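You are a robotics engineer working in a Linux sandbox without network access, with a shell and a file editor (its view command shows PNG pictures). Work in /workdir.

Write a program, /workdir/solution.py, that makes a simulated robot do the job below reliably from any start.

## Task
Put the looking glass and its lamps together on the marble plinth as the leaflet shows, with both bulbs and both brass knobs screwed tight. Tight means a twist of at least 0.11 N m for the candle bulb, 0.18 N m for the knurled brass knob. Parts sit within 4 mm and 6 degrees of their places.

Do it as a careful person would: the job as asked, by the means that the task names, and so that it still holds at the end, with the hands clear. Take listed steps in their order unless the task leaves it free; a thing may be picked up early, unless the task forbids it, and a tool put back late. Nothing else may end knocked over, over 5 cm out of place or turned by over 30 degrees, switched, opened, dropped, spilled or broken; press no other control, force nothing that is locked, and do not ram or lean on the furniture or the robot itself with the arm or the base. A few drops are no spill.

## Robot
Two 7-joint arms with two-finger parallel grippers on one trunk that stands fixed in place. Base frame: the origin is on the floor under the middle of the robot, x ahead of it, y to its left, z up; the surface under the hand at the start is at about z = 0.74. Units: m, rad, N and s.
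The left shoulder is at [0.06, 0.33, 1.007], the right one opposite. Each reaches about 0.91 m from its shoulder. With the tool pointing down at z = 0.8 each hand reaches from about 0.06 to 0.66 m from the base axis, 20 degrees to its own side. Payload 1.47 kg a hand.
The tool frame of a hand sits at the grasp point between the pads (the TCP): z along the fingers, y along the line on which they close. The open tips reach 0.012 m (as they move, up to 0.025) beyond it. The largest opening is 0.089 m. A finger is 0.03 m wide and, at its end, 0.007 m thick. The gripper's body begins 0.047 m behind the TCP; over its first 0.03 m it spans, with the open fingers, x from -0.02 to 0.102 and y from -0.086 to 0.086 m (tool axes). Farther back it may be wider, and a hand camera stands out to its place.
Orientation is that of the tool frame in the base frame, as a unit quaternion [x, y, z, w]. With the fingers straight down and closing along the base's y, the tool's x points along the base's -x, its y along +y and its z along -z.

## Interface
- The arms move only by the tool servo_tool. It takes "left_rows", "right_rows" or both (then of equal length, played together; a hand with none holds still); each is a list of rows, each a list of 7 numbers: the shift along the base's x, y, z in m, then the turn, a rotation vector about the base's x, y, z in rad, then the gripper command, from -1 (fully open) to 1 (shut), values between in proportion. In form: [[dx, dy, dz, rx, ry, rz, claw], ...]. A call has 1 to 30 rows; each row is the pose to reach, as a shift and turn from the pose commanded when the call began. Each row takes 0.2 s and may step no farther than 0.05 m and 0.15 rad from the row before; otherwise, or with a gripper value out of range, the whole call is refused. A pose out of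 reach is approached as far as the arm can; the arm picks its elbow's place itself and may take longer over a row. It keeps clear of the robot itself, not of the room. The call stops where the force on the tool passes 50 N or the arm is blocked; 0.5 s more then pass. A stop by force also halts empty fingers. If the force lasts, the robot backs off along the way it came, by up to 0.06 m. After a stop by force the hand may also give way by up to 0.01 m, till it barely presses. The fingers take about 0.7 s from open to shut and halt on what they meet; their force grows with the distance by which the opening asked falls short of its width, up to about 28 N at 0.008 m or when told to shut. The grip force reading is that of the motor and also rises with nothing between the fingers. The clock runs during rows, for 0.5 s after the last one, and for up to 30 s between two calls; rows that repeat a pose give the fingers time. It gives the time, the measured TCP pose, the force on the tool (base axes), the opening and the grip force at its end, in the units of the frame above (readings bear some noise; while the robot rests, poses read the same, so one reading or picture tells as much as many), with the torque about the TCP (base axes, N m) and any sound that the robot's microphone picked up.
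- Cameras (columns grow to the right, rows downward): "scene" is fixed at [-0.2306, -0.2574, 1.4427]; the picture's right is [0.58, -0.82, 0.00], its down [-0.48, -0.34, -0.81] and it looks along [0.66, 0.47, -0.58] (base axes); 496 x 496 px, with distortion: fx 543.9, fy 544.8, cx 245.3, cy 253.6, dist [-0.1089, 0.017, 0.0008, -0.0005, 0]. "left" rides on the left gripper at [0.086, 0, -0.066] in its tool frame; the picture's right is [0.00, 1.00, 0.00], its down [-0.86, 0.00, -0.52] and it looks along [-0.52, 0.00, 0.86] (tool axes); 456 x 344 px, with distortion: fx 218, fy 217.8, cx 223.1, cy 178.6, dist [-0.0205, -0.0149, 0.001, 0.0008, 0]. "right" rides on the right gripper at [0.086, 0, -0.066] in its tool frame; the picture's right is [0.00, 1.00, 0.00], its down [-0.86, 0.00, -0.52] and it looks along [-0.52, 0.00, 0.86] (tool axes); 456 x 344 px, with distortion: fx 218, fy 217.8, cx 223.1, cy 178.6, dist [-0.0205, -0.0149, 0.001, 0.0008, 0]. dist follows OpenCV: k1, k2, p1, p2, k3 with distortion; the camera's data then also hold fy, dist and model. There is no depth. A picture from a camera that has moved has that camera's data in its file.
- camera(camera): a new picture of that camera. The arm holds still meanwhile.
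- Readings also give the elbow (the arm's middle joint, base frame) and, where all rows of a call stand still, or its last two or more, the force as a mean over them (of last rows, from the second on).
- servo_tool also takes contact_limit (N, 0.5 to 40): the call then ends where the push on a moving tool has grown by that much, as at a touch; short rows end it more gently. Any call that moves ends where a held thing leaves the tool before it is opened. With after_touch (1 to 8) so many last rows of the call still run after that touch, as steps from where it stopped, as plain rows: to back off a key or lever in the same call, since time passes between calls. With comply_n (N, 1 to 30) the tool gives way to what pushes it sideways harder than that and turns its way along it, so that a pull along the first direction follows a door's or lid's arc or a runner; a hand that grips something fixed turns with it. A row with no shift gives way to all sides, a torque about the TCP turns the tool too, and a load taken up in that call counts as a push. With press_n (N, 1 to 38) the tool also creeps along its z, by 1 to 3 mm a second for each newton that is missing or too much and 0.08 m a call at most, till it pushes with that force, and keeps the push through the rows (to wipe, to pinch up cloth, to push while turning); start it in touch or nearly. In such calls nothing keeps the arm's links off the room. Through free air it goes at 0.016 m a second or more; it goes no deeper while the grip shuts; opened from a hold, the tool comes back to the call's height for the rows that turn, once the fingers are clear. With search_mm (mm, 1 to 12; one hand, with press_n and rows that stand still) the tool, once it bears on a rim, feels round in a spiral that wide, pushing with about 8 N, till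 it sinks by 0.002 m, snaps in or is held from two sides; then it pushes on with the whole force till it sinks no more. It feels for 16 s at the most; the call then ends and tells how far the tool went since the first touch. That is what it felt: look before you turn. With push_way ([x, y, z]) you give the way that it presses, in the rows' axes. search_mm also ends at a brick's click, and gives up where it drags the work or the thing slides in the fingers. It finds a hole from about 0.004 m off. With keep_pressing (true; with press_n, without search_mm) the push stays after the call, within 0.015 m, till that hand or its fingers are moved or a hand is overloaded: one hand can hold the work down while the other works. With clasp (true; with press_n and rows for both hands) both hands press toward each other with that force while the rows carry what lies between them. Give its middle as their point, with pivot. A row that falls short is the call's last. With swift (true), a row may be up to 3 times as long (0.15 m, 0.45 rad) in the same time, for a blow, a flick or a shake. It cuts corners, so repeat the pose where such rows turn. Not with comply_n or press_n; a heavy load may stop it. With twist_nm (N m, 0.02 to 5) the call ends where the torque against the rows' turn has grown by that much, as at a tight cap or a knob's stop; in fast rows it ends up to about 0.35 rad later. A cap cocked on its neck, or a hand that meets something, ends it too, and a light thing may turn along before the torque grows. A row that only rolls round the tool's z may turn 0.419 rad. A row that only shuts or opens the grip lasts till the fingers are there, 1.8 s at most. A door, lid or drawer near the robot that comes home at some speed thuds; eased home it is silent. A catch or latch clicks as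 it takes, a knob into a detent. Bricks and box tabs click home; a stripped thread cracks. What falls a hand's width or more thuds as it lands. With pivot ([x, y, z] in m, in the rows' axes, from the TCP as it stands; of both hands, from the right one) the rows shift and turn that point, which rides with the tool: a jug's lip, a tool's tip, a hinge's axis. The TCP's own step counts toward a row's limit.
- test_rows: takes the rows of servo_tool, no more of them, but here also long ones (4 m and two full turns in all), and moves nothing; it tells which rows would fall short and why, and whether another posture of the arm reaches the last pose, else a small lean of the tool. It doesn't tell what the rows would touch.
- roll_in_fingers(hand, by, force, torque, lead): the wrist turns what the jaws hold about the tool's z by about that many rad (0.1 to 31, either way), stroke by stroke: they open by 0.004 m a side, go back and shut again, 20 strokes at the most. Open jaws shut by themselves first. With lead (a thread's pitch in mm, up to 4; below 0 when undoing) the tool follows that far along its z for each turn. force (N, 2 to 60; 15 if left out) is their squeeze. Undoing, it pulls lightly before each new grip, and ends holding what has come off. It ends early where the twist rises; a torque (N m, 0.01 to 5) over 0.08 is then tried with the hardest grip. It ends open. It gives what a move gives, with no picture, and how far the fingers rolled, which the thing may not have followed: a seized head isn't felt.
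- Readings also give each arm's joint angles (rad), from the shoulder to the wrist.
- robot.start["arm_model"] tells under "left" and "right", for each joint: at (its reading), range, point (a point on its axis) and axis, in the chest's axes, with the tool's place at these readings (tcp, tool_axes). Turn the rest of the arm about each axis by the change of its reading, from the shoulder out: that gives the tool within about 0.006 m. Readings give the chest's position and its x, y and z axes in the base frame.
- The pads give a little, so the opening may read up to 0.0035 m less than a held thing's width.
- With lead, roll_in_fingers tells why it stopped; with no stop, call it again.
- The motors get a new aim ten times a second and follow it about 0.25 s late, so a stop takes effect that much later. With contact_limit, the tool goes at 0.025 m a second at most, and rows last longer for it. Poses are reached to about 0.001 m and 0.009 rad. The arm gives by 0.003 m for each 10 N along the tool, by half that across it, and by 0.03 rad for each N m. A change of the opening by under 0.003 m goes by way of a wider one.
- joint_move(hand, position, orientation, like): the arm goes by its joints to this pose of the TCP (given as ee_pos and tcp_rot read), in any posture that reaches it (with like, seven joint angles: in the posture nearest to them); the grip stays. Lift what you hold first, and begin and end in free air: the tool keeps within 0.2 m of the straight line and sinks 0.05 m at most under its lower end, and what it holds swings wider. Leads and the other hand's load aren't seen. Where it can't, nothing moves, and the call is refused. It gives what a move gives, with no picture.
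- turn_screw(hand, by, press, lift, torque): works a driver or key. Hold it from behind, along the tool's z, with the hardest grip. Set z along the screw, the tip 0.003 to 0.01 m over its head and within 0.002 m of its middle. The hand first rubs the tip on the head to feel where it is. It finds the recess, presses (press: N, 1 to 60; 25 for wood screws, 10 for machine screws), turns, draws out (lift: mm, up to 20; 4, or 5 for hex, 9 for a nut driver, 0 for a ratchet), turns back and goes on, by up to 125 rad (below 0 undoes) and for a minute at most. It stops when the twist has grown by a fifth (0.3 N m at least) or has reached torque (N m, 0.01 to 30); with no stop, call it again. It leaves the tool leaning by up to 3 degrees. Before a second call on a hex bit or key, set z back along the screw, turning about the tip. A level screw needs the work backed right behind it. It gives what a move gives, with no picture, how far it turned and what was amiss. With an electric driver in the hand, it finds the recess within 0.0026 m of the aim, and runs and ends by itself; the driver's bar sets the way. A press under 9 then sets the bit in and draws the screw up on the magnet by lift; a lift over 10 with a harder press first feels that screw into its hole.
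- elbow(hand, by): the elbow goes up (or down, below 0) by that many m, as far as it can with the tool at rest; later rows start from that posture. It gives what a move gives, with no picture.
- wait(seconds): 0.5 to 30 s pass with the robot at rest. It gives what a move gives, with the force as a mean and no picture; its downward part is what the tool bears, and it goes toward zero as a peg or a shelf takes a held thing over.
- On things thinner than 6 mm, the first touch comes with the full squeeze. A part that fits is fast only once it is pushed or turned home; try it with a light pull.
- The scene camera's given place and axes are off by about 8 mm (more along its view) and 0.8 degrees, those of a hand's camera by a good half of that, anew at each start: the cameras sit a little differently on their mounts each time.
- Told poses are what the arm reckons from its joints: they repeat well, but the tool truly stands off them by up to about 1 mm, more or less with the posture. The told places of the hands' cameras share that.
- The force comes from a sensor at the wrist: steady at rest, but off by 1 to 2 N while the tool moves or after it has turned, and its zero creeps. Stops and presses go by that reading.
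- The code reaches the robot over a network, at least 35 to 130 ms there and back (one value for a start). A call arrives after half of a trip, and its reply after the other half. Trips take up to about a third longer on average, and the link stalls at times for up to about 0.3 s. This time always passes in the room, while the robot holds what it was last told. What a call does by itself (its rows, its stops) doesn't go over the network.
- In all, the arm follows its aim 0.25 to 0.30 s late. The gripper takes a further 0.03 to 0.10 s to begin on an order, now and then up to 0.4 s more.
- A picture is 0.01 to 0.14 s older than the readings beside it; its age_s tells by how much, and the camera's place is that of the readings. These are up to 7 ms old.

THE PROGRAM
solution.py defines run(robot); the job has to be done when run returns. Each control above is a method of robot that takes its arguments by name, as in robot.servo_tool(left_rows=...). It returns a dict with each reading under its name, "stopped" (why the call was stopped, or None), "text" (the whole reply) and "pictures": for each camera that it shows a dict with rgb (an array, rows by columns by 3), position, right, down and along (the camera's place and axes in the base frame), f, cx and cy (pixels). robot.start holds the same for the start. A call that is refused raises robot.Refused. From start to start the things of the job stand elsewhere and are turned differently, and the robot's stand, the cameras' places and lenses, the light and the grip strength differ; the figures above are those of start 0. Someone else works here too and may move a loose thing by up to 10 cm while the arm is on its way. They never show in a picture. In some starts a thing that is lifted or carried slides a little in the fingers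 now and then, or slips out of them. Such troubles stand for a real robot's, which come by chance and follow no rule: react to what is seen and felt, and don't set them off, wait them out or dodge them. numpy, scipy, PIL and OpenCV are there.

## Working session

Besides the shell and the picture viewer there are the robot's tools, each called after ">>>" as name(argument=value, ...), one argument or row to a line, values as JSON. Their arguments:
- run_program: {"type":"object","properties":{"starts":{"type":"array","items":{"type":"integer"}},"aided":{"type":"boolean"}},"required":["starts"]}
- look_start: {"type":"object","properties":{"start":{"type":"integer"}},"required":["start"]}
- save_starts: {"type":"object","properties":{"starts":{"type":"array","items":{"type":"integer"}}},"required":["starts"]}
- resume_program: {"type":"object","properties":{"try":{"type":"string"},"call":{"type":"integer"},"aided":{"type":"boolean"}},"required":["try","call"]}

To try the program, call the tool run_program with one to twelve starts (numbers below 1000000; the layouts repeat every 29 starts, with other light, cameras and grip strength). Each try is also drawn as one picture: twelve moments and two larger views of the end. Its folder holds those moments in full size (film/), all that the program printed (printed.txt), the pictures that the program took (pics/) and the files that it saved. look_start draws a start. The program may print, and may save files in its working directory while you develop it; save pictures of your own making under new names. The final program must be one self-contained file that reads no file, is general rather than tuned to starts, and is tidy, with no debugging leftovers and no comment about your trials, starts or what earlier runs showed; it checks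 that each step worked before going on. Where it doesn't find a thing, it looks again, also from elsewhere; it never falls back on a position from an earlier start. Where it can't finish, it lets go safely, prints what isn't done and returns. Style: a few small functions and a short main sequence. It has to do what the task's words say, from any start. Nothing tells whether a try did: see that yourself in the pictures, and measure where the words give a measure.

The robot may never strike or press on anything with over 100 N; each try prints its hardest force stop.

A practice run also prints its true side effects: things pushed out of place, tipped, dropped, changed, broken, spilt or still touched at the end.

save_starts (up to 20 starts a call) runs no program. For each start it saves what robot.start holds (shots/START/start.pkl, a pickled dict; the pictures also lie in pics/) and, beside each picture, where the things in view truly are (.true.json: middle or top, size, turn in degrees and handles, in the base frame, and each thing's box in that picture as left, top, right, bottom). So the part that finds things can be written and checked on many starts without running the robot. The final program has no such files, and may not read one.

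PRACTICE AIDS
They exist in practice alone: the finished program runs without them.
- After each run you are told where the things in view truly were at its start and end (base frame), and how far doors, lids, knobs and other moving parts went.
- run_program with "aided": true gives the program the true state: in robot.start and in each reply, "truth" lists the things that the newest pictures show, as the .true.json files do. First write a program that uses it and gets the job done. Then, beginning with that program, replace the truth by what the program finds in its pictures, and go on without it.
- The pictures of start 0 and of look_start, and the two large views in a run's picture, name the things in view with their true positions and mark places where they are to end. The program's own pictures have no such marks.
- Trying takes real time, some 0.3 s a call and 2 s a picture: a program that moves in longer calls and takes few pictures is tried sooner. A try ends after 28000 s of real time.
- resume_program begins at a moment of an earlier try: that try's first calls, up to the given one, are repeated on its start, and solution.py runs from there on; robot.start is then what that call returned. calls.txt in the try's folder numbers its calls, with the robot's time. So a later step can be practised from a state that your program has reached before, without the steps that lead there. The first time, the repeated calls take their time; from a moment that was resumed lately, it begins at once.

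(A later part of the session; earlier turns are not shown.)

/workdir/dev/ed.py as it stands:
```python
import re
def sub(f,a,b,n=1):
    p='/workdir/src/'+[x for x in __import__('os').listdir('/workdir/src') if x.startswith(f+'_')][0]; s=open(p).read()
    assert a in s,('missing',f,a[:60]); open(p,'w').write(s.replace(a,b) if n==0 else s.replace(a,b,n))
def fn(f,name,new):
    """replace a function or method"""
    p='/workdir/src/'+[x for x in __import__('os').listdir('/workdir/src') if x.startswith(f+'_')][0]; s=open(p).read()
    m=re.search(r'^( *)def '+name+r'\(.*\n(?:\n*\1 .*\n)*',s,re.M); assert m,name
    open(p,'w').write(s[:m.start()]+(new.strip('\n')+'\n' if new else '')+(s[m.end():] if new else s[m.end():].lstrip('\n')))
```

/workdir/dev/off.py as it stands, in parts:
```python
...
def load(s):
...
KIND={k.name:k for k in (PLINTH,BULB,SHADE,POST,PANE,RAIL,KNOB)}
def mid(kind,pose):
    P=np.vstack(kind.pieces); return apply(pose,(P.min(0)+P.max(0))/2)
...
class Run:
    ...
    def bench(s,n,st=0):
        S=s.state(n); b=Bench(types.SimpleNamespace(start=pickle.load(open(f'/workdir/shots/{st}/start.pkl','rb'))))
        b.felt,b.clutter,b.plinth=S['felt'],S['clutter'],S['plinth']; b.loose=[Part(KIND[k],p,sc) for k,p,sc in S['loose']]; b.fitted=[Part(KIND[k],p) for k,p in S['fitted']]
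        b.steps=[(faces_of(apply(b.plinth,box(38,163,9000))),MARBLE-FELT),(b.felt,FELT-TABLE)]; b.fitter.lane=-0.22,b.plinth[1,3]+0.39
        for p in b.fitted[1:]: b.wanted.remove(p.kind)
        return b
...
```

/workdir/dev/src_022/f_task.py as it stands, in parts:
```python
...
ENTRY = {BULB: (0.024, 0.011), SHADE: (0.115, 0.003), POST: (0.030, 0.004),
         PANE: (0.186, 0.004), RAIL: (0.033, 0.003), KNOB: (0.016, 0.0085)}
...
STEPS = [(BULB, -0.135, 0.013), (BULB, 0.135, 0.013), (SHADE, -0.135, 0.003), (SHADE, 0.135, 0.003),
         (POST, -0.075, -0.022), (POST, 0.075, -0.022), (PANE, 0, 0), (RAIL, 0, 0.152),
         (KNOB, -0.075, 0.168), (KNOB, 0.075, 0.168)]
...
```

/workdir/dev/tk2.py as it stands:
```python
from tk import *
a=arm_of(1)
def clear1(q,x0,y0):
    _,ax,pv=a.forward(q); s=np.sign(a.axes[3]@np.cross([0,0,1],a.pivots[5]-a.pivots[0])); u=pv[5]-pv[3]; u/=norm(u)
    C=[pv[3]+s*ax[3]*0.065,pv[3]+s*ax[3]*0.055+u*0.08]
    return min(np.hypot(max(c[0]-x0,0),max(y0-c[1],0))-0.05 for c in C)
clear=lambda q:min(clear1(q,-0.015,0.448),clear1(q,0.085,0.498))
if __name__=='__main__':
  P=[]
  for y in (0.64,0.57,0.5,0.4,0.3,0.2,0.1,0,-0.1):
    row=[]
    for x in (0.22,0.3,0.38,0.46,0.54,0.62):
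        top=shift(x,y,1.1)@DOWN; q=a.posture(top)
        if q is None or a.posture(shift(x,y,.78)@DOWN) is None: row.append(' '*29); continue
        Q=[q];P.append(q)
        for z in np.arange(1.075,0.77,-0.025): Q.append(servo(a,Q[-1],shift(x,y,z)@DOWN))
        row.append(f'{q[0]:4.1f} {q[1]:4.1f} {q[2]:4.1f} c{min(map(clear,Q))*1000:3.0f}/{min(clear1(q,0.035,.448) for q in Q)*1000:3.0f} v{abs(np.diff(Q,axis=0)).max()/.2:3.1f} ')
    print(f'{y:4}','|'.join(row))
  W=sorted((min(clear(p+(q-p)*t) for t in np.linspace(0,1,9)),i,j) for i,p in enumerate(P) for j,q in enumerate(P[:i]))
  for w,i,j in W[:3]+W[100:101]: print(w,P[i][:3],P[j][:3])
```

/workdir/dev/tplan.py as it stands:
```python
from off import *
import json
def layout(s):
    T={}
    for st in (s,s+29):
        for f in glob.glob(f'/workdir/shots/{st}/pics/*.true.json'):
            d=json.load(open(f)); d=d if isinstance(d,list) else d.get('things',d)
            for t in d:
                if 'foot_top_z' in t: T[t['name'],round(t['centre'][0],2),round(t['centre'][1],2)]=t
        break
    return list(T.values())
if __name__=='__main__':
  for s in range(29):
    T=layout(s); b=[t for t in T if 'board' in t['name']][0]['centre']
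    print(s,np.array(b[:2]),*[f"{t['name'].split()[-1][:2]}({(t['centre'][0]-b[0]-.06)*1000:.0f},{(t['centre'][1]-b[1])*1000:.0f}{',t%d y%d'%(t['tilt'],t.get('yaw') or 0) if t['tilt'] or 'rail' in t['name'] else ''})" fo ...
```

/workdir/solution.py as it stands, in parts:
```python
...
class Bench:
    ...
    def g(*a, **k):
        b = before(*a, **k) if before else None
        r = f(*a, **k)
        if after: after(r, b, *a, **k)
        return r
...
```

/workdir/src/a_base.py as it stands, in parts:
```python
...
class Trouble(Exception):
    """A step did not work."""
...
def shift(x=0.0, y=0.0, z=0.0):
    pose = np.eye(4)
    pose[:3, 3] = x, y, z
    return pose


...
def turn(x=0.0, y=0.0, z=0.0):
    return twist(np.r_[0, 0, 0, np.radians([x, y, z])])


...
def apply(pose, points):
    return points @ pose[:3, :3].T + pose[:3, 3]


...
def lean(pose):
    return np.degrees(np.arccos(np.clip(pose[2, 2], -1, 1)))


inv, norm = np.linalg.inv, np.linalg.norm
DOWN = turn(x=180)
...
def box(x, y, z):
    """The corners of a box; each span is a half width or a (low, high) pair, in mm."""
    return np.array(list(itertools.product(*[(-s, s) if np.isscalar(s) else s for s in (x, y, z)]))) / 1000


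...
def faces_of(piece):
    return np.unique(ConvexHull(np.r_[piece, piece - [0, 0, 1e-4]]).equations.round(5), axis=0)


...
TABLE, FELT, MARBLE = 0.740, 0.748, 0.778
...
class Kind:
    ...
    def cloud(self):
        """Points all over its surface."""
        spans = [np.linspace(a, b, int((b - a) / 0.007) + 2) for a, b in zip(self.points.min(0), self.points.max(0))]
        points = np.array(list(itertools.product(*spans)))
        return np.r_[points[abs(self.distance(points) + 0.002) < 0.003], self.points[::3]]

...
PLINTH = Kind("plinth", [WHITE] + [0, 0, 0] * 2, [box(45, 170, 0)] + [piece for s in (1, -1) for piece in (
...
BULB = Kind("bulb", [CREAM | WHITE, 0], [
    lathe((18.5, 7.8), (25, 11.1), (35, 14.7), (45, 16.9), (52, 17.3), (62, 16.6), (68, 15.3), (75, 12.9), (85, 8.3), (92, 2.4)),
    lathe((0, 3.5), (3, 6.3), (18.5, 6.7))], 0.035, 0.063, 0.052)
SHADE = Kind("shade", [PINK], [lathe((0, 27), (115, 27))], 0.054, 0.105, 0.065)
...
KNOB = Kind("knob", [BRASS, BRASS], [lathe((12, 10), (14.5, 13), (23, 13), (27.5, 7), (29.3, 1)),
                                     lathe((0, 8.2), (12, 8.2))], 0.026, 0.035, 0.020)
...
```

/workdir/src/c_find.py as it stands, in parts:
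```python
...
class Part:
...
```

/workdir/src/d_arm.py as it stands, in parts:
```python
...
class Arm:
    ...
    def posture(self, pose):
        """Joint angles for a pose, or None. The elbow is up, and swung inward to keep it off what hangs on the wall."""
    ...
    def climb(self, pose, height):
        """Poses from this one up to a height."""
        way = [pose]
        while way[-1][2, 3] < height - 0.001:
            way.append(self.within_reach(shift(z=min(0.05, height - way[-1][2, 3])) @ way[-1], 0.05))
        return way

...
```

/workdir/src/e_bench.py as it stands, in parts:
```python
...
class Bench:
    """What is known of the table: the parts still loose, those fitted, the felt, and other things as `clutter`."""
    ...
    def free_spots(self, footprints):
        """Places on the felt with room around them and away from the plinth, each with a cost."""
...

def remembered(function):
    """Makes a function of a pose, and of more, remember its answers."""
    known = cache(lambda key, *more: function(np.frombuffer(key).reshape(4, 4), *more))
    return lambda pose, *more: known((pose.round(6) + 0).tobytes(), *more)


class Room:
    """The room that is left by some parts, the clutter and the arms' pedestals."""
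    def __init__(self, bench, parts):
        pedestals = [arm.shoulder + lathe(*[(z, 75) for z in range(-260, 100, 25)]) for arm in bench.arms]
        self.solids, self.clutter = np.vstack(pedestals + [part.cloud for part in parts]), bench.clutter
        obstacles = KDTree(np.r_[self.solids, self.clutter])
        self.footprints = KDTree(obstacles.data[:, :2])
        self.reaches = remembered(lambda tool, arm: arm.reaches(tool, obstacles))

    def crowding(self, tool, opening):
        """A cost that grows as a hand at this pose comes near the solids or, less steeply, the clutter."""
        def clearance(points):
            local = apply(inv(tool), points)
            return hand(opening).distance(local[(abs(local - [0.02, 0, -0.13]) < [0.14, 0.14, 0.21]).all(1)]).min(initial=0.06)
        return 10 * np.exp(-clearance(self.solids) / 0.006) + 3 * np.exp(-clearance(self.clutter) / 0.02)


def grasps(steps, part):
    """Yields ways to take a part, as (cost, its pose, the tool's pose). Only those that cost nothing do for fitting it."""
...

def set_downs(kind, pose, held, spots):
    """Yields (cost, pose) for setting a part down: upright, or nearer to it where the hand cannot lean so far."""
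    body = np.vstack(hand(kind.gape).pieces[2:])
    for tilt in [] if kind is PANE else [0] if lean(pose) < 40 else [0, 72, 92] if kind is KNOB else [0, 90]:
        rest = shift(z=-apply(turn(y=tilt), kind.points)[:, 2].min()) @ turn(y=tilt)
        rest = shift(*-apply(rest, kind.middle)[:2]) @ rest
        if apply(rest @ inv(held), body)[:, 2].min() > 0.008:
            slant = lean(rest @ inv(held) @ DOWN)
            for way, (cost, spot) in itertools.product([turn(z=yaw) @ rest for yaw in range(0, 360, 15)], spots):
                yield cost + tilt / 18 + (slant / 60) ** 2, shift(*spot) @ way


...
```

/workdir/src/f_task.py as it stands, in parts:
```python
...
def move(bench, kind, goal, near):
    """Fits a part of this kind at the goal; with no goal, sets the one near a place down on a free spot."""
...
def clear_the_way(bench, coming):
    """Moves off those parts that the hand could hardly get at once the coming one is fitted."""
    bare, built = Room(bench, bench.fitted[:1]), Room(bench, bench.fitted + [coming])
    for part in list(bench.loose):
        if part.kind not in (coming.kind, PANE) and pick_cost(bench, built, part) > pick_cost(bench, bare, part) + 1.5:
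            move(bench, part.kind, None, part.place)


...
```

```bash
cd /workdir/dev && python - <<'E'
from ed import *
fn('e','plan','''
def options(bench, room, part, goal):
    """Yields moves for a part: their cost without the crowding at their end, grasp, last tool pose, target, and if final."""
    kind, spots = part.kind, list(bench.free_spots(room.footprints))
    for effort, pose, grasp in grasps(bench.steps, part):
        offset, pick = inv(pose) @ grasp, effort + room.crowding(grasp, kind.width + SLACK)
        for cost, target in set_downs(kind, pose, offset, spots):
            yield pick + 4 + cost, grasp, target @ offset, target, False
        for yaw in range(0, 360, kind.symmetry) if effort == 0 and goal is not None else []:
            tool = goal @ turn(z=yaw) @ offset
            yield pick - 0.1 * tool[0, 0], grasp, tool, goal @ turn(z=yaw), True


def plan(bench, room, part, goal):
    """The least cramped move, to the goal or else to a free spot: arm, grasp, the part's new pose, and if it is the goal."""
    best, limit = None, 40
    for cost, grasp, tool, target, final in sorted(options(bench, room, part, goal), key=lambda move: move[0]):
        for arm in bench.arms[:1] if final else bench.arms:
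            if cost < limit - 0.2 and room.reaches(grasp, arm) and (final or room.has_place(part.kind, target)):
                total = cost + room.crowding(tool, part.kind.gape)
                if total < limit and room.reaches(tool, arm):
                    best, limit = (arm, grasp, target, final), total
    if best is None:
        raise Trouble(f"there is no way to take the {part.kind.name}")
    return best
''')
sub('e','def set_downs(kind, pose, held, spots):','def set_downs(kind, pose, offset, spots):'); sub('e','rest @ inv(held)','rest @ offset',0)
fn('e','remembered','')
sub('e','''        obstacles = KDTree(np.r_[self.solids, self.clutter])
        self.footprints = KDTree(obstacles.data[:, :2])
        self.reaches = remembered(lambda tool, arm: arm.reaches(tool, obstacles))
''','''        self.obstacles = KDTree(np.r_[self.solids, self.clutter])
        self.footprints = KDTree(self.obstacles.data[:, :2])
        self.shunned, self.reached = bench.shunned, {}

    def reaches(self, tool, arm):
        key = arm.side, (tool.round(5) + 0).tobytes()
        if key not in self.reached:
            self.reached[key] = arm.reaches(tool, self.obstacles)
        return self.reached[key]

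    def has_place(self, kind, pose):
        return self.footprints.query(apply(pose, kind.cloud[::9])[:, :2])[0].min() > 0.02
''')
sub('e','''        return 10 * np.exp(-clearance(self.solids) / 0.006) + 3 * np.exp(-clearance(self.clutter) / 0.02)''','''        tried = sum(np.exp(-norm((tool - pose) * [3, 3, 3, 30]) ** 2) for pose in self.shunned)
        return 10 * np.exp(-clearance(self.solids) / 0.006) + 3 * np.exp(-clearance(self.clutter) / 0.02) + 3 * tried''')
sub('e','comes near the solids or, less steeply, the clutter.','comes near the solids, the clutter or a pose tried before.')
E
cat > tsim.py <<'E'
# plan the whole job offline from the true layout
from tplan import *
import tk2
cv2.setNumThreads(1)
def bench_of(s):
    b=Bench(types.SimpleNamespace(start=pickle.load(open(f'/workdir/shots/{s}/start.pkl','rb')))); T=layout(s)
    B=np.array([t for t in T if 'felt' in t['name']][0]['centre'][:2]); b.plinth=shift(B[0]+.06,B[1],MARBLE); b.fitted=[Part(PLINTH,b.plinth)]
    b.felt=faces_of(apply(shift(*B),box(160,390,9000))); b.steps=[(faces_of(apply(b.plinth,box(38,163,9000))),MARBLE-FELT),(b.felt,FELT-TABLE)]; b.fitter.lane=-0.22,B[1]+0.39
    b.loose=[Part(POST,shift(B[0]-.13,B[1]+y,.758)@turn(y=90)) for y in(.28,.35)]+[Part(PANE,shift(B[0]+.13,B[1]+.285,FELT)@turn(z=90))]
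    C=[np.zeros((1,3))]
    for t in T:
        k=KIND.get(t['name'].split()[-1])
        if 'leaflet' in t['name']: C.append(apply(shift(*t['centre'][:2])@turn(z=(t['yaw']+180)%180-90),np.array([(-.096+.17*u,v,.74+.265*u) for u in np.linspace(0,1,20) for v in np.linspace(-.21,.21,30)])))
        if k in(BULB,SHADE,KNOB,RAIL):
            R=turn(z=t['yaw']-(90 if t['tilt'] else 0))@turn(y=t['tilt']); b.loose.append(Part(k,shift(*t['centre']-mid(k,R))@R))
    b.clutter=np.vstack(C); return b
def fake_move(b,kind,goal,near):
    b.shunned=[]; part=min((p for p in b.loose if p.kind is kind),key=lambda p:norm(p.place-near)); out=[]
    for _ in range(5):
        room=Room(b,[o for o in b.fitted+b.loose if o is not part]); arm,g,t,final=plan(b,room,part,goal)
        pose=min(grasps(b.steps,part),key=lambda w:norm(w[2]-g))[1]; tool=t@inv(pose)@g
        c=room.crowding(g,kind.width+SLACK),room.crowding(tool,kind.gape); tk2.a=b.fitter
        e=min(tk2.clear1(arm.posture(p),b.plinth[0,3]-.53,b.plinth[1,3]+.33) for x in (g,tool) for p in arm.climb(x,1.1)) if arm is b.fitter else 1
        out.append(arm.side[0].upper()+(f't{lean(g@DOWN):.0f}' if lean(part.pose)<12 and lean(g@DOWN)>5 else '')+(f'({c[0]:.0f},{c[1]:.0f})' if max(c)>2.5 else '')+(f'!e{e*1000:.0f}' if e<0.03 else ''))
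        if final and arm.posture(shift(z=max(ENTRY[kind][0],.07)+.025)@tool) is None: out.append('TOO HIGH')
        part.pose=t
        if final: b.loose.remove(part); b.fitted.append(part)
        if final or goal is None: break
    OUT.append(('clr-' if goal is None else '')+kind.name[:2]+':'+''.join(out))
if __name__=='__main__':
  import off; off.move=fake_move
  for s in eval(sys.argv[1]):
    b=bench_of(s); OUT=[]; t0=time.time()
    try:
        for kind,along,height in STEPS:
            goal=b.plinth@shift(0,along,height)@turn(z=90-90*np.sign(along)); clear_the_way(b,Part(kind,goal)); fake_move(b,kind,goal,goal[:2,3])
    except Trouble as e: OUT.append('TROUBLE '+str(e))
    print(s,' '.join(o for o in OUT if not o.endswith(':L') and o!='po:LL' or 'clr' in o),f'{time.time()-t0:.0f}s',flush=True)
E
export OMP_NUM_THREADS=1 OPENBLAS_NUM_THREADS=1; (timeout 560 python tsim.py "range(0,29,2)" > /tmp/a.txt 2>&1 & timeout 560 python tsim.py "range(1,29,2)" > /tmp/b.txt 2>&1; wait; cat /tmp/a.txt /tmp/b.txt | sort -n)
```

```text
0  18s
1 bu:RL kn:RL kn:RL 26s
2 bu:RL sh:RL sh:RL kn:Lt25!e29L!e23 23s
3 bu:RLL sh:RL sh:RL po:L!e22L 24s
4 kn:RL 21s
5 bu:RL ra:LL kn:RL kn:L(4,2) 21s
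6 bu:R(3,0)L sh:RL clr-kn:L(4,0) ra:RL kn:Lt25L kn:LL 25s
7 bu:Rt25L clr-kn:L bu:RL sh:RL ra:RL kn:RL 25s
8 bu:RL sh:RL 19s
9 sh:RL TROUBLE there is no way to take the rail 16s
10 bu:RL bu:Rt25(7,0)L sh:RL ra:Lt25LLLL kn:Lt25L 24s
11 sh:RL ra:LL 19s
12 bu:RL kn:RL 28s
13 bu:RL sh:RL sh:RL po:L!e18L 20s
14 sh:RL kn:RL 18s
15 bu:RL kn:Lt25L kn:RL 29s
16 sh:RL kn:RL 20s
17 bu:RL sh:RL 24s
18 kn:Lt25Lt25Lt25Lt25Lt25 kn:Lt25Lt25Lt25Lt25Lt25 39s
19 clr-kn:L 19s
20 bu:RL sh:RL 24s
21 bu:R(3,0)L ra:L!e24L!e27 21s
22 sh:RL kn:RL 17s
23 sh:RL ra:LLLLL kn:Lt25L 42s
24 sh:RL sh:RL kn:L(3,2) kn:Rt25L 19s
25 sh:RL kn:R(4,0)LL!e23 20s
26 sh:RL clr-kn:L ra:RL kn:L(3,2) 18s
27 sh:RL ra:RL kn:Rt25L 26s
28 bu:RL clr-kn:L sh:RL 21s
```

```bash
cd /workdir; wc -l src/*; cat src/a_base.py src/b_see.py
```

```text
  147 src/a_base.py
  160 src/b_see.py
  128 src/c_find.py
  172 src/d_arm.py
  245 src/e_bench.py
  209 src/f_task.py
 1061 total
"""Puts the looking glass and its lamps together on the marble plinth, in the leaflet's order.

The hand cameras find the parts by colour and outline. A part that lies down, or that the left hand
cannot take from above, is first stood on a free spot; the left hand then fits it by feel.
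Poses are 4x4 matrices in the base frame. A part's frame is at its foot, with z along its axis.
"""
import itertools
import re
from contextlib import suppress
from dataclasses import dataclass
from functools import cache, cached_property, partial

import cv2
import numpy as np
from scipy import ndimage
from scipy.spatial import ConvexHull, KDTree
from scipy.spatial.transform import Rotation


class Trouble(Exception):
    """A step did not work."""


# ---------------------------------------------------------------- poses

def shift(x=0.0, y=0.0, z=0.0):
    pose = np.eye(4)
    pose[:3, 3] = x, y, z
    return pose


def twist(step):
    """The pose for a shift and a rotation vector."""
    pose = shift(*step[:3])
    pose[:3, :3] = cv2.Rodrigues(np.array(step[3:], float))[0]
    return pose


def turn(x=0.0, y=0.0, z=0.0):
    return twist(np.r_[0, 0, 0, np.radians([x, y, z])])


def gap(start, end):
    """The shift and rotation vector from one pose to another."""
    return np.r_[end[:3, 3] - start[:3, 3], Rotation.from_matrix(end[:3, :3] @ start[:3, :3].T).as_rotvec()]


def moved(pose, step):
    return shift(*pose[:3, 3]) @ twist(step) @ shift(*-pose[:3, 3]) @ pose


def apply(pose, points):
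    return points @ pose[:3, :3].T + pose[:3, 3]


def heading(vector):
    return np.degrees(np.arctan2(vector[1], vector[0]))


def lean(pose):
    return np.degrees(np.arccos(np.clip(pose[2, 2], -1, 1)))


inv, norm = np.linalg.inv, np.linalg.norm
DOWN = turn(x=180)


# ---------------------------------------------------------------- shapes

def box(x, y, z):
    """The corners of a box; each span is a half width or a (low, high) pair, in mm."""
    return np.array(list(itertools.product(*[(-s, s) if np.isscalar(s) else s for s in (x, y, z)]))) / 1000


def lathe(*rings, y=0):
    """Points on a round body, from (height, radius) pairs in mm."""
    angles = np.radians(np.arange(0, 360, 12))
    return np.array([(r * np.cos(a), y + r * np.sin(a), h) for h, r in rings for a in angles]) / 1000


def distance(faces, points):
    """How far points are, at least, from a convex body; below 0 inside it."""
    return (points @ faces[:, :3].T + faces[:, 3]).max(-1)


def faces_of(piece):
    return np.unique(ConvexHull(np.r_[piece, piece - [0, 0, 1e-4]]).equations.round(5), axis=0)


GREEN, GREY, WHITE, CREAM, PINK, TAN, BRASS, WOOD, RUST = (1 << i for i in range(9))
TABLE, FELT, MARBLE = 0.740, 0.748, 0.778


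@dataclass(eq=False)
class Kind:
    name: str
    colours: list       # of each piece; 0 where only its edges tell
    pieces: list        # convex, the main one first
    width: float = 0    # between the fingers
    hold: float = 0     # height of the TCP over the foot when it is held from above
    waist: float = 0    # height of the pads when it is held from the side
    symmetry: int = 15  # a turn about its axis, in degrees, that leaves it the same

    @property
    def gape(self):
        return self.width + 0.018

    @property
    def points(self):
        return np.vstack(self.pieces)

    @cached_property
    def faces(self):
        return [faces_of(piece) for piece in self.pieces]

    def distance(self, points):
        return np.min([distance(faces, points) for faces in self.faces], 0)

    @cached_property
    def cloud(self):
        """Points all over its surface."""
        spans = [np.linspace(a, b, int((b - a) / 0.007) + 2) for a, b in zip(self.points.min(0), self.points.max(0))]
        points = np.array(list(itertools.product(*spans)))
        return np.r_[points[abs(self.distance(points) + 0.002) < 0.003], self.points[::3]]

    @cached_property
    def middle(self):
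        """The middle of what has the main colour."""
        points = np.vstack(self.pieces[:self.colours.count(self.colours[0])])
        return (points.min(0) + points.max(0)) / 2


PLINTH = Kind("plinth", [WHITE] + [0, 0, 0] * 2, [box(45, 170, 0)] + [piece for s in (1, -1) for piece in (
    box(10.4, (74 * s - 10.4, 74 * s + 10.4), 0), lathe((0, 31), (3, 31), y=134 * s),
    lathe((10, 11.8), (30, 11.8), y=134 * s))])
SOCKETS = Kind("sockets", [BRASS, BRASS], [lathe((38, 31), (46, 31), y=y) for y in (134, -134)])
BULB = Kind("bulb", [CREAM | WHITE, 0], [
    lathe((18.5, 7.8), (25, 11.1), (35, 14.7), (45, 16.9), (52, 17.3), (62, 16.6), (68, 15.3), (75, 12.9), (85, 8.3), (92, 2.4)),
    lathe((0, 3.5), (3, 6.3), (18.5, 6.7))], 0.035, 0.063, 0.052)
SHADE = Kind("shade", [PINK], [lathe((0, 27), (115, 27))], 0.054, 0.105, 0.065)
POST = Kind("post", [WOOD, BRASS | TAN], [box(10, 10, (0, 174)), lathe((174, 3), (200, 3))], 0.020, 0.168, 0.090, 360)
PANE = Kind("pane", [0, 0], [box(69, 3.2, (150, 150)), box(69, 3, (0, 150))], 0.006, 0.140, 0, 180)
STAND = Kind("stand", [TAN | BRASS], [box(45, 18, (0, 24))])
RAIL = Kind("rail", [WOOD], [box(90, 12, (0, 16))], 0.024, 0.027, 0, 180)
KNOB = Kind("knob", [BRASS, BRASS], [lathe((12, 10), (14.5, 13), (23, 13), (27.5, 7), (29.3, 1)),
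                                     lathe((0, 8.2), (12, 8.2))], 0.026, 0.035, 0.020)
ROUND = BULB, SHADE, KNOB


@cache
def hand(opening):
    """The fingers, knuckles, body and camera of a hand, in its tool frame."""
    half = opening * 500
    tip = 25 - 13 * (half / 44.5) ** 3
    finger = np.r_[box(15, (half, half + 7), (tip, tip)), box(15, (half, half + 14), (tip - 46, tip - 8))]
    knuckle = np.r_[box(15, (half, half + 20), (tip - 42, tip - 42)), box(20, (0, half + 45), (-80, -47))]
    return Kind("hand", [], [finger, finger * [1, -1, 1], knuckle, knuckle * [1, -1, 1], box(40, 55, (-280, -80)),
                             box((-70, -40), 20, (-150, -100)), box((40, 105), 20, (-100, -47))])


# ---------------------------------------------------------------- seeing

# Colours with their log(red / green) and log(blue / green), against white.
COLOURS, TINTS = map(np.array, zip(
    (GREEN, (-0.175, -0.03)), (GREY, (-0.05, 0.06)), (WHITE, (0, 0)), (CREAM, (0, -0.06)), (CREAM, (0.02, -0.12)),
    (PINK, (0.06, 0.02)), (PINK, (0.16, -0.02)), (TAN, (0.12, -0.22)), (TAN, (0.19, -0.33)), (BRASS, (0.04, -0.25)),
    (BRASS, (0.12, -0.45)), (BRASS, (0.2, -0.8)), (WOOD, (0.26, -0.16)), (WOOD, (0.37, -0.36)),
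    (RUST, (0.56, -0.36))))


def nearest_tint(tints):
    return (tints @ TINTS.T - (TINTS ** 2).sum(1) / 2).argmax(-1)


def white_point(tints):
    """A camera's colour cast: roughly from the felt, then from felt, table and marble together."""
    white = np.median(tints[tints[:, 0] < np.percentile(tints[:, 0], 12)], 0) - TINTS[0]
    for _ in range(6):
        index = nearest_tint(tints - white)
        white = np.mean([np.median(tints[index == i], 0) - TINTS[i] for i in range(3) if (index == i).any()], 0)
    return white


class View:
    """A picture of a hand camera, with the colour of each pixel (0 where the fingers hide it)."""

    def __init__(self, arm, picture):
        self.arm, self.tool = arm, arm.pose
        self.lens = np.array([picture["f"], picture["fy"]]), np.array([picture["cx"], picture["cy"]]), picture["dist"]
        rgb = picture["rgb"].astype(np.float32)
        self.image = np.sqrt(cv2.GaussianBlur(rgb, (0, 0), 0.6))
        logs = np.log(cv2.GaussianBlur(rgb, (0, 0), 1) + 4)
        tints = logs[..., ::2] - logs[..., 1:2]
        if arm.white is None:
            arm.white = white_point(tints[logs[..., 1] > 3.6])
        self.colours = COLOURS[nearest_tint(tints - arm.white)].astype(np.uint16)
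        for piece in hand(arm.opening).pieces[:4]:
            hull = cv2.convexHull(self.project(apply(self.tool, piece)).astype(np.int32))
            cv2.polylines(cv2.fillConvexPoly(self.colours, hull, 0), [hull], True, 0, 5)
        self.colours[[0, -1]] = self.colours[:, [0, -1]] = 0

    @property
    def pose(self):
        return self.tool @ self.arm.mount

    def project(self, points):
        focal, centre, (k1, k2, p1, p2, _) = self.lens
        local = apply(inv(self.pose), points)
        x, y = local[:, :2].T / np.maximum(local[:, 2], 0.005)
        r = np.minimum(x * x + y * y, 2.6)
        bend = 1 + k1 * r + k2 * r * r + np.clip(2 * p1 * y + 2 * p2 * x, -0.1, 0.1)
        return np.c_[x * bend + p2 * r, y * bend + p1 * r] * focal + centre

    def colours_at(self, pixels):
        at = np.clip(pixels + 0.5, 0, np.array(self.colours.shape[::-1]) - 1).astype(int)
        return self.colours[at[..., 1], at[..., 0]]


def outline(view, kind, pose):
    """Points along a thing's outline in a view: their places, pixels, outward normals and pieces."""
    found = []
    for i, piece in enumerate(kind.pieces):
        corners = apply(pose, piece)
        pixels = view.project(corners)
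        ring = cv2.convexHull(pixels.astype(np.float32), returnPoints=False)[:, 0]
        ring = np.r_[ring, ring[0]]
        sides = np.diff(pixels[ring], axis=0)
        ends = np.r_[0, np.cumsum(norm(sides, axis=1))]
        at = np.linspace(0, ends[-1], int(np.clip(ends[-1] / 2, 8, 150)) + 2)[1:-1]
        along = sides[np.searchsorted(ends, at) - 1]
        found.append((np.stack([np.interp(at, ends, c) for c in corners[ring].T], 1),
                      along[:, ::-1] * [1, -1] / (norm(along, axis=1)[:, None] + 1e-9), np.full(len(at), i)))
    points, normals, pieces = map(np.concatenate, zip(*found))
    pixels, main = view.project(points), pieces == 0
    keep = main | (kind is PLINTH) | ((pixels @ normals[main].T - (pixels * normals)[main].sum(1)).max(1) > 1)
    return points[keep], pixels[keep], normals[keep], pieces[keep]


def edges(view, kind, pose, reach):
    """Looks across the outline for the edge: places, pixels per metre of shift, misses in pixels, weights."""
    points, pixels, normals, pieces = outline(view, kind, pose)
    steps = np.arange(-reach - 2, reach + 2.1, 0.5)
    across = (pixels[:, None] + normals[:, None] * steps[:, None]).astype(np.float32)
    colours, wanted = view.colours_at(across), np.array(kind.colours)[pieces, None]
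    own = colours & wanted > 0
    slope = norm(np.gradient(cv2.remap(view.image, across, None, cv2.INTER_CUBIC), axis=1), axis=2)
    peak = (slope >= np.roll(slope, 1, 1)) & (slope >= np.roll(slope, -1, 1))
    suits = np.where(wanted > 0, (0.2 + own[:, :-8]) * (1.3 - own[:, 8:]), 1)
    merit = (slope * peak * np.exp(-(steps / reach) ** 2))[:, 4:-4] * suits
    best = merit.argmax(1) + 4
    before, top, after = (slope[np.arange(len(best)), best + i] for i in (-1, 0, 1))
    misses = steps[best] + np.clip((after - before) / (8 * top - 4 * before - 4 * after + 1e-6), -0.25, 0.25)
    rates = np.stack([((view.project(points + d) - pixels) * normals).sum(1) * 1e4 for d in np.eye(3) / 1e4], 1)
    return points, rates, misses, np.clip(merit.max(1) / 0.4, 0.01, 1) * (colours > 0).all(1)


def solve(rows, misses, weights, scale, damping):
    """Least squares that gives little weight to outliers."""
    step = np.zeros(rows.shape[1])
    for spread in (3 * scale, 2 * scale, scale, scale):
        weighted = rows.T * (weights / (1 + ((rows @ step - misses) / spread) ** 2))
        step = np.linalg.solve(weighted @ rows + np.diag(damping), weighted @ misses)
    return step


DAMPING = np.array([3e4, 3e4, 3e4, 30, 30, 30])
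SLIDE, FREE = [0, 1, 5], [0, 1, 2, 3, 4, 5]


def fit(views, kind, pose, axes, reaches=(8, 6, 4, 3, 2, 2)):
    """Moves a pose along some of its six axes until a thing's outline lies on the edges."""
    for reach in reaches:
        points, rates, misses, weights = map(np.concatenate, zip(*[edges(v, kind, pose, reach) for v in views]))
        rates = rates @ pose[:3, :3]
        rows = np.c_[rates, np.cross(apply(inv(pose), points), rates)]
        pose = pose @ twist(solve(rows[:, axes], misses, weights, reach / 4, DAMPING[axes]) @ np.eye(6)[axes])
    return pose


def calibrate(views, plinth):
    """Fits the plinth's pose and the way the camera sits on the hand to views of one hand."""
    for reach in (12, 10, 8, 6, 4, 3, 2, 2, 2):
        found = []
        for view in views:
            points, rates, misses, weights = edges(view, PLINTH, plinth, reach)
            own, camera = (np.c_[rates @ p[:3, :3], np.cross(points - p[:3, 3], rates) @ p[:3, :3]] for p in (plinth, view.pose))
            found.append((np.c_[own[:, SLIDE], -camera], misses, weights))
        step = solve(*map(np.concatenate, zip(*found)), reach / 4, DAMPING[SLIDE + FREE])
        plinth = plinth @ twist([*step[:2], 0, 0, 0, step[2]])
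        views[0].arm.mount = views[0].arm.mount @ twist(step[3:])
    return plinth


def likeness(views, kind, pose):
    """From 0 to 1: how much of the outline lies on an edge, with each piece's colour inside it and not outside."""
    sharp, bounded, pieces = [], [], []
    for view in views:
        _, rates, misses, weights = edges(view, kind, pose, 4)
        _, pixels, normals, piece = outline(view, kind, pose)
        slack = 0.7 + norm(rates, axis=1) / 2000
        inner, outer = (view.colours_at(pixels + normals * k * slack[:, None]) & np.array(kind.colours)[piece] > 0 for k in (-1.7, 3.5))
        seen = weights > 0
        sharp += list((np.minimum(2 * weights, 1) * np.exp(-(misses / slack) ** 2))[seen])
        bounded += list((inner & ~outer | (kind is PANE))[seen])
        pieces += list(piece[seen])
    shares = (np.bincount(pieces + [9], bounded + [0]) + 0.6) / (np.bincount(pieces + [9]) + 2)
    return sum(sharp) / (len(sharp) + 5) * min(1, 0.3 + shares[0]) * (min(1, shares[1] / 0.3) if kind is POST else 1)
```

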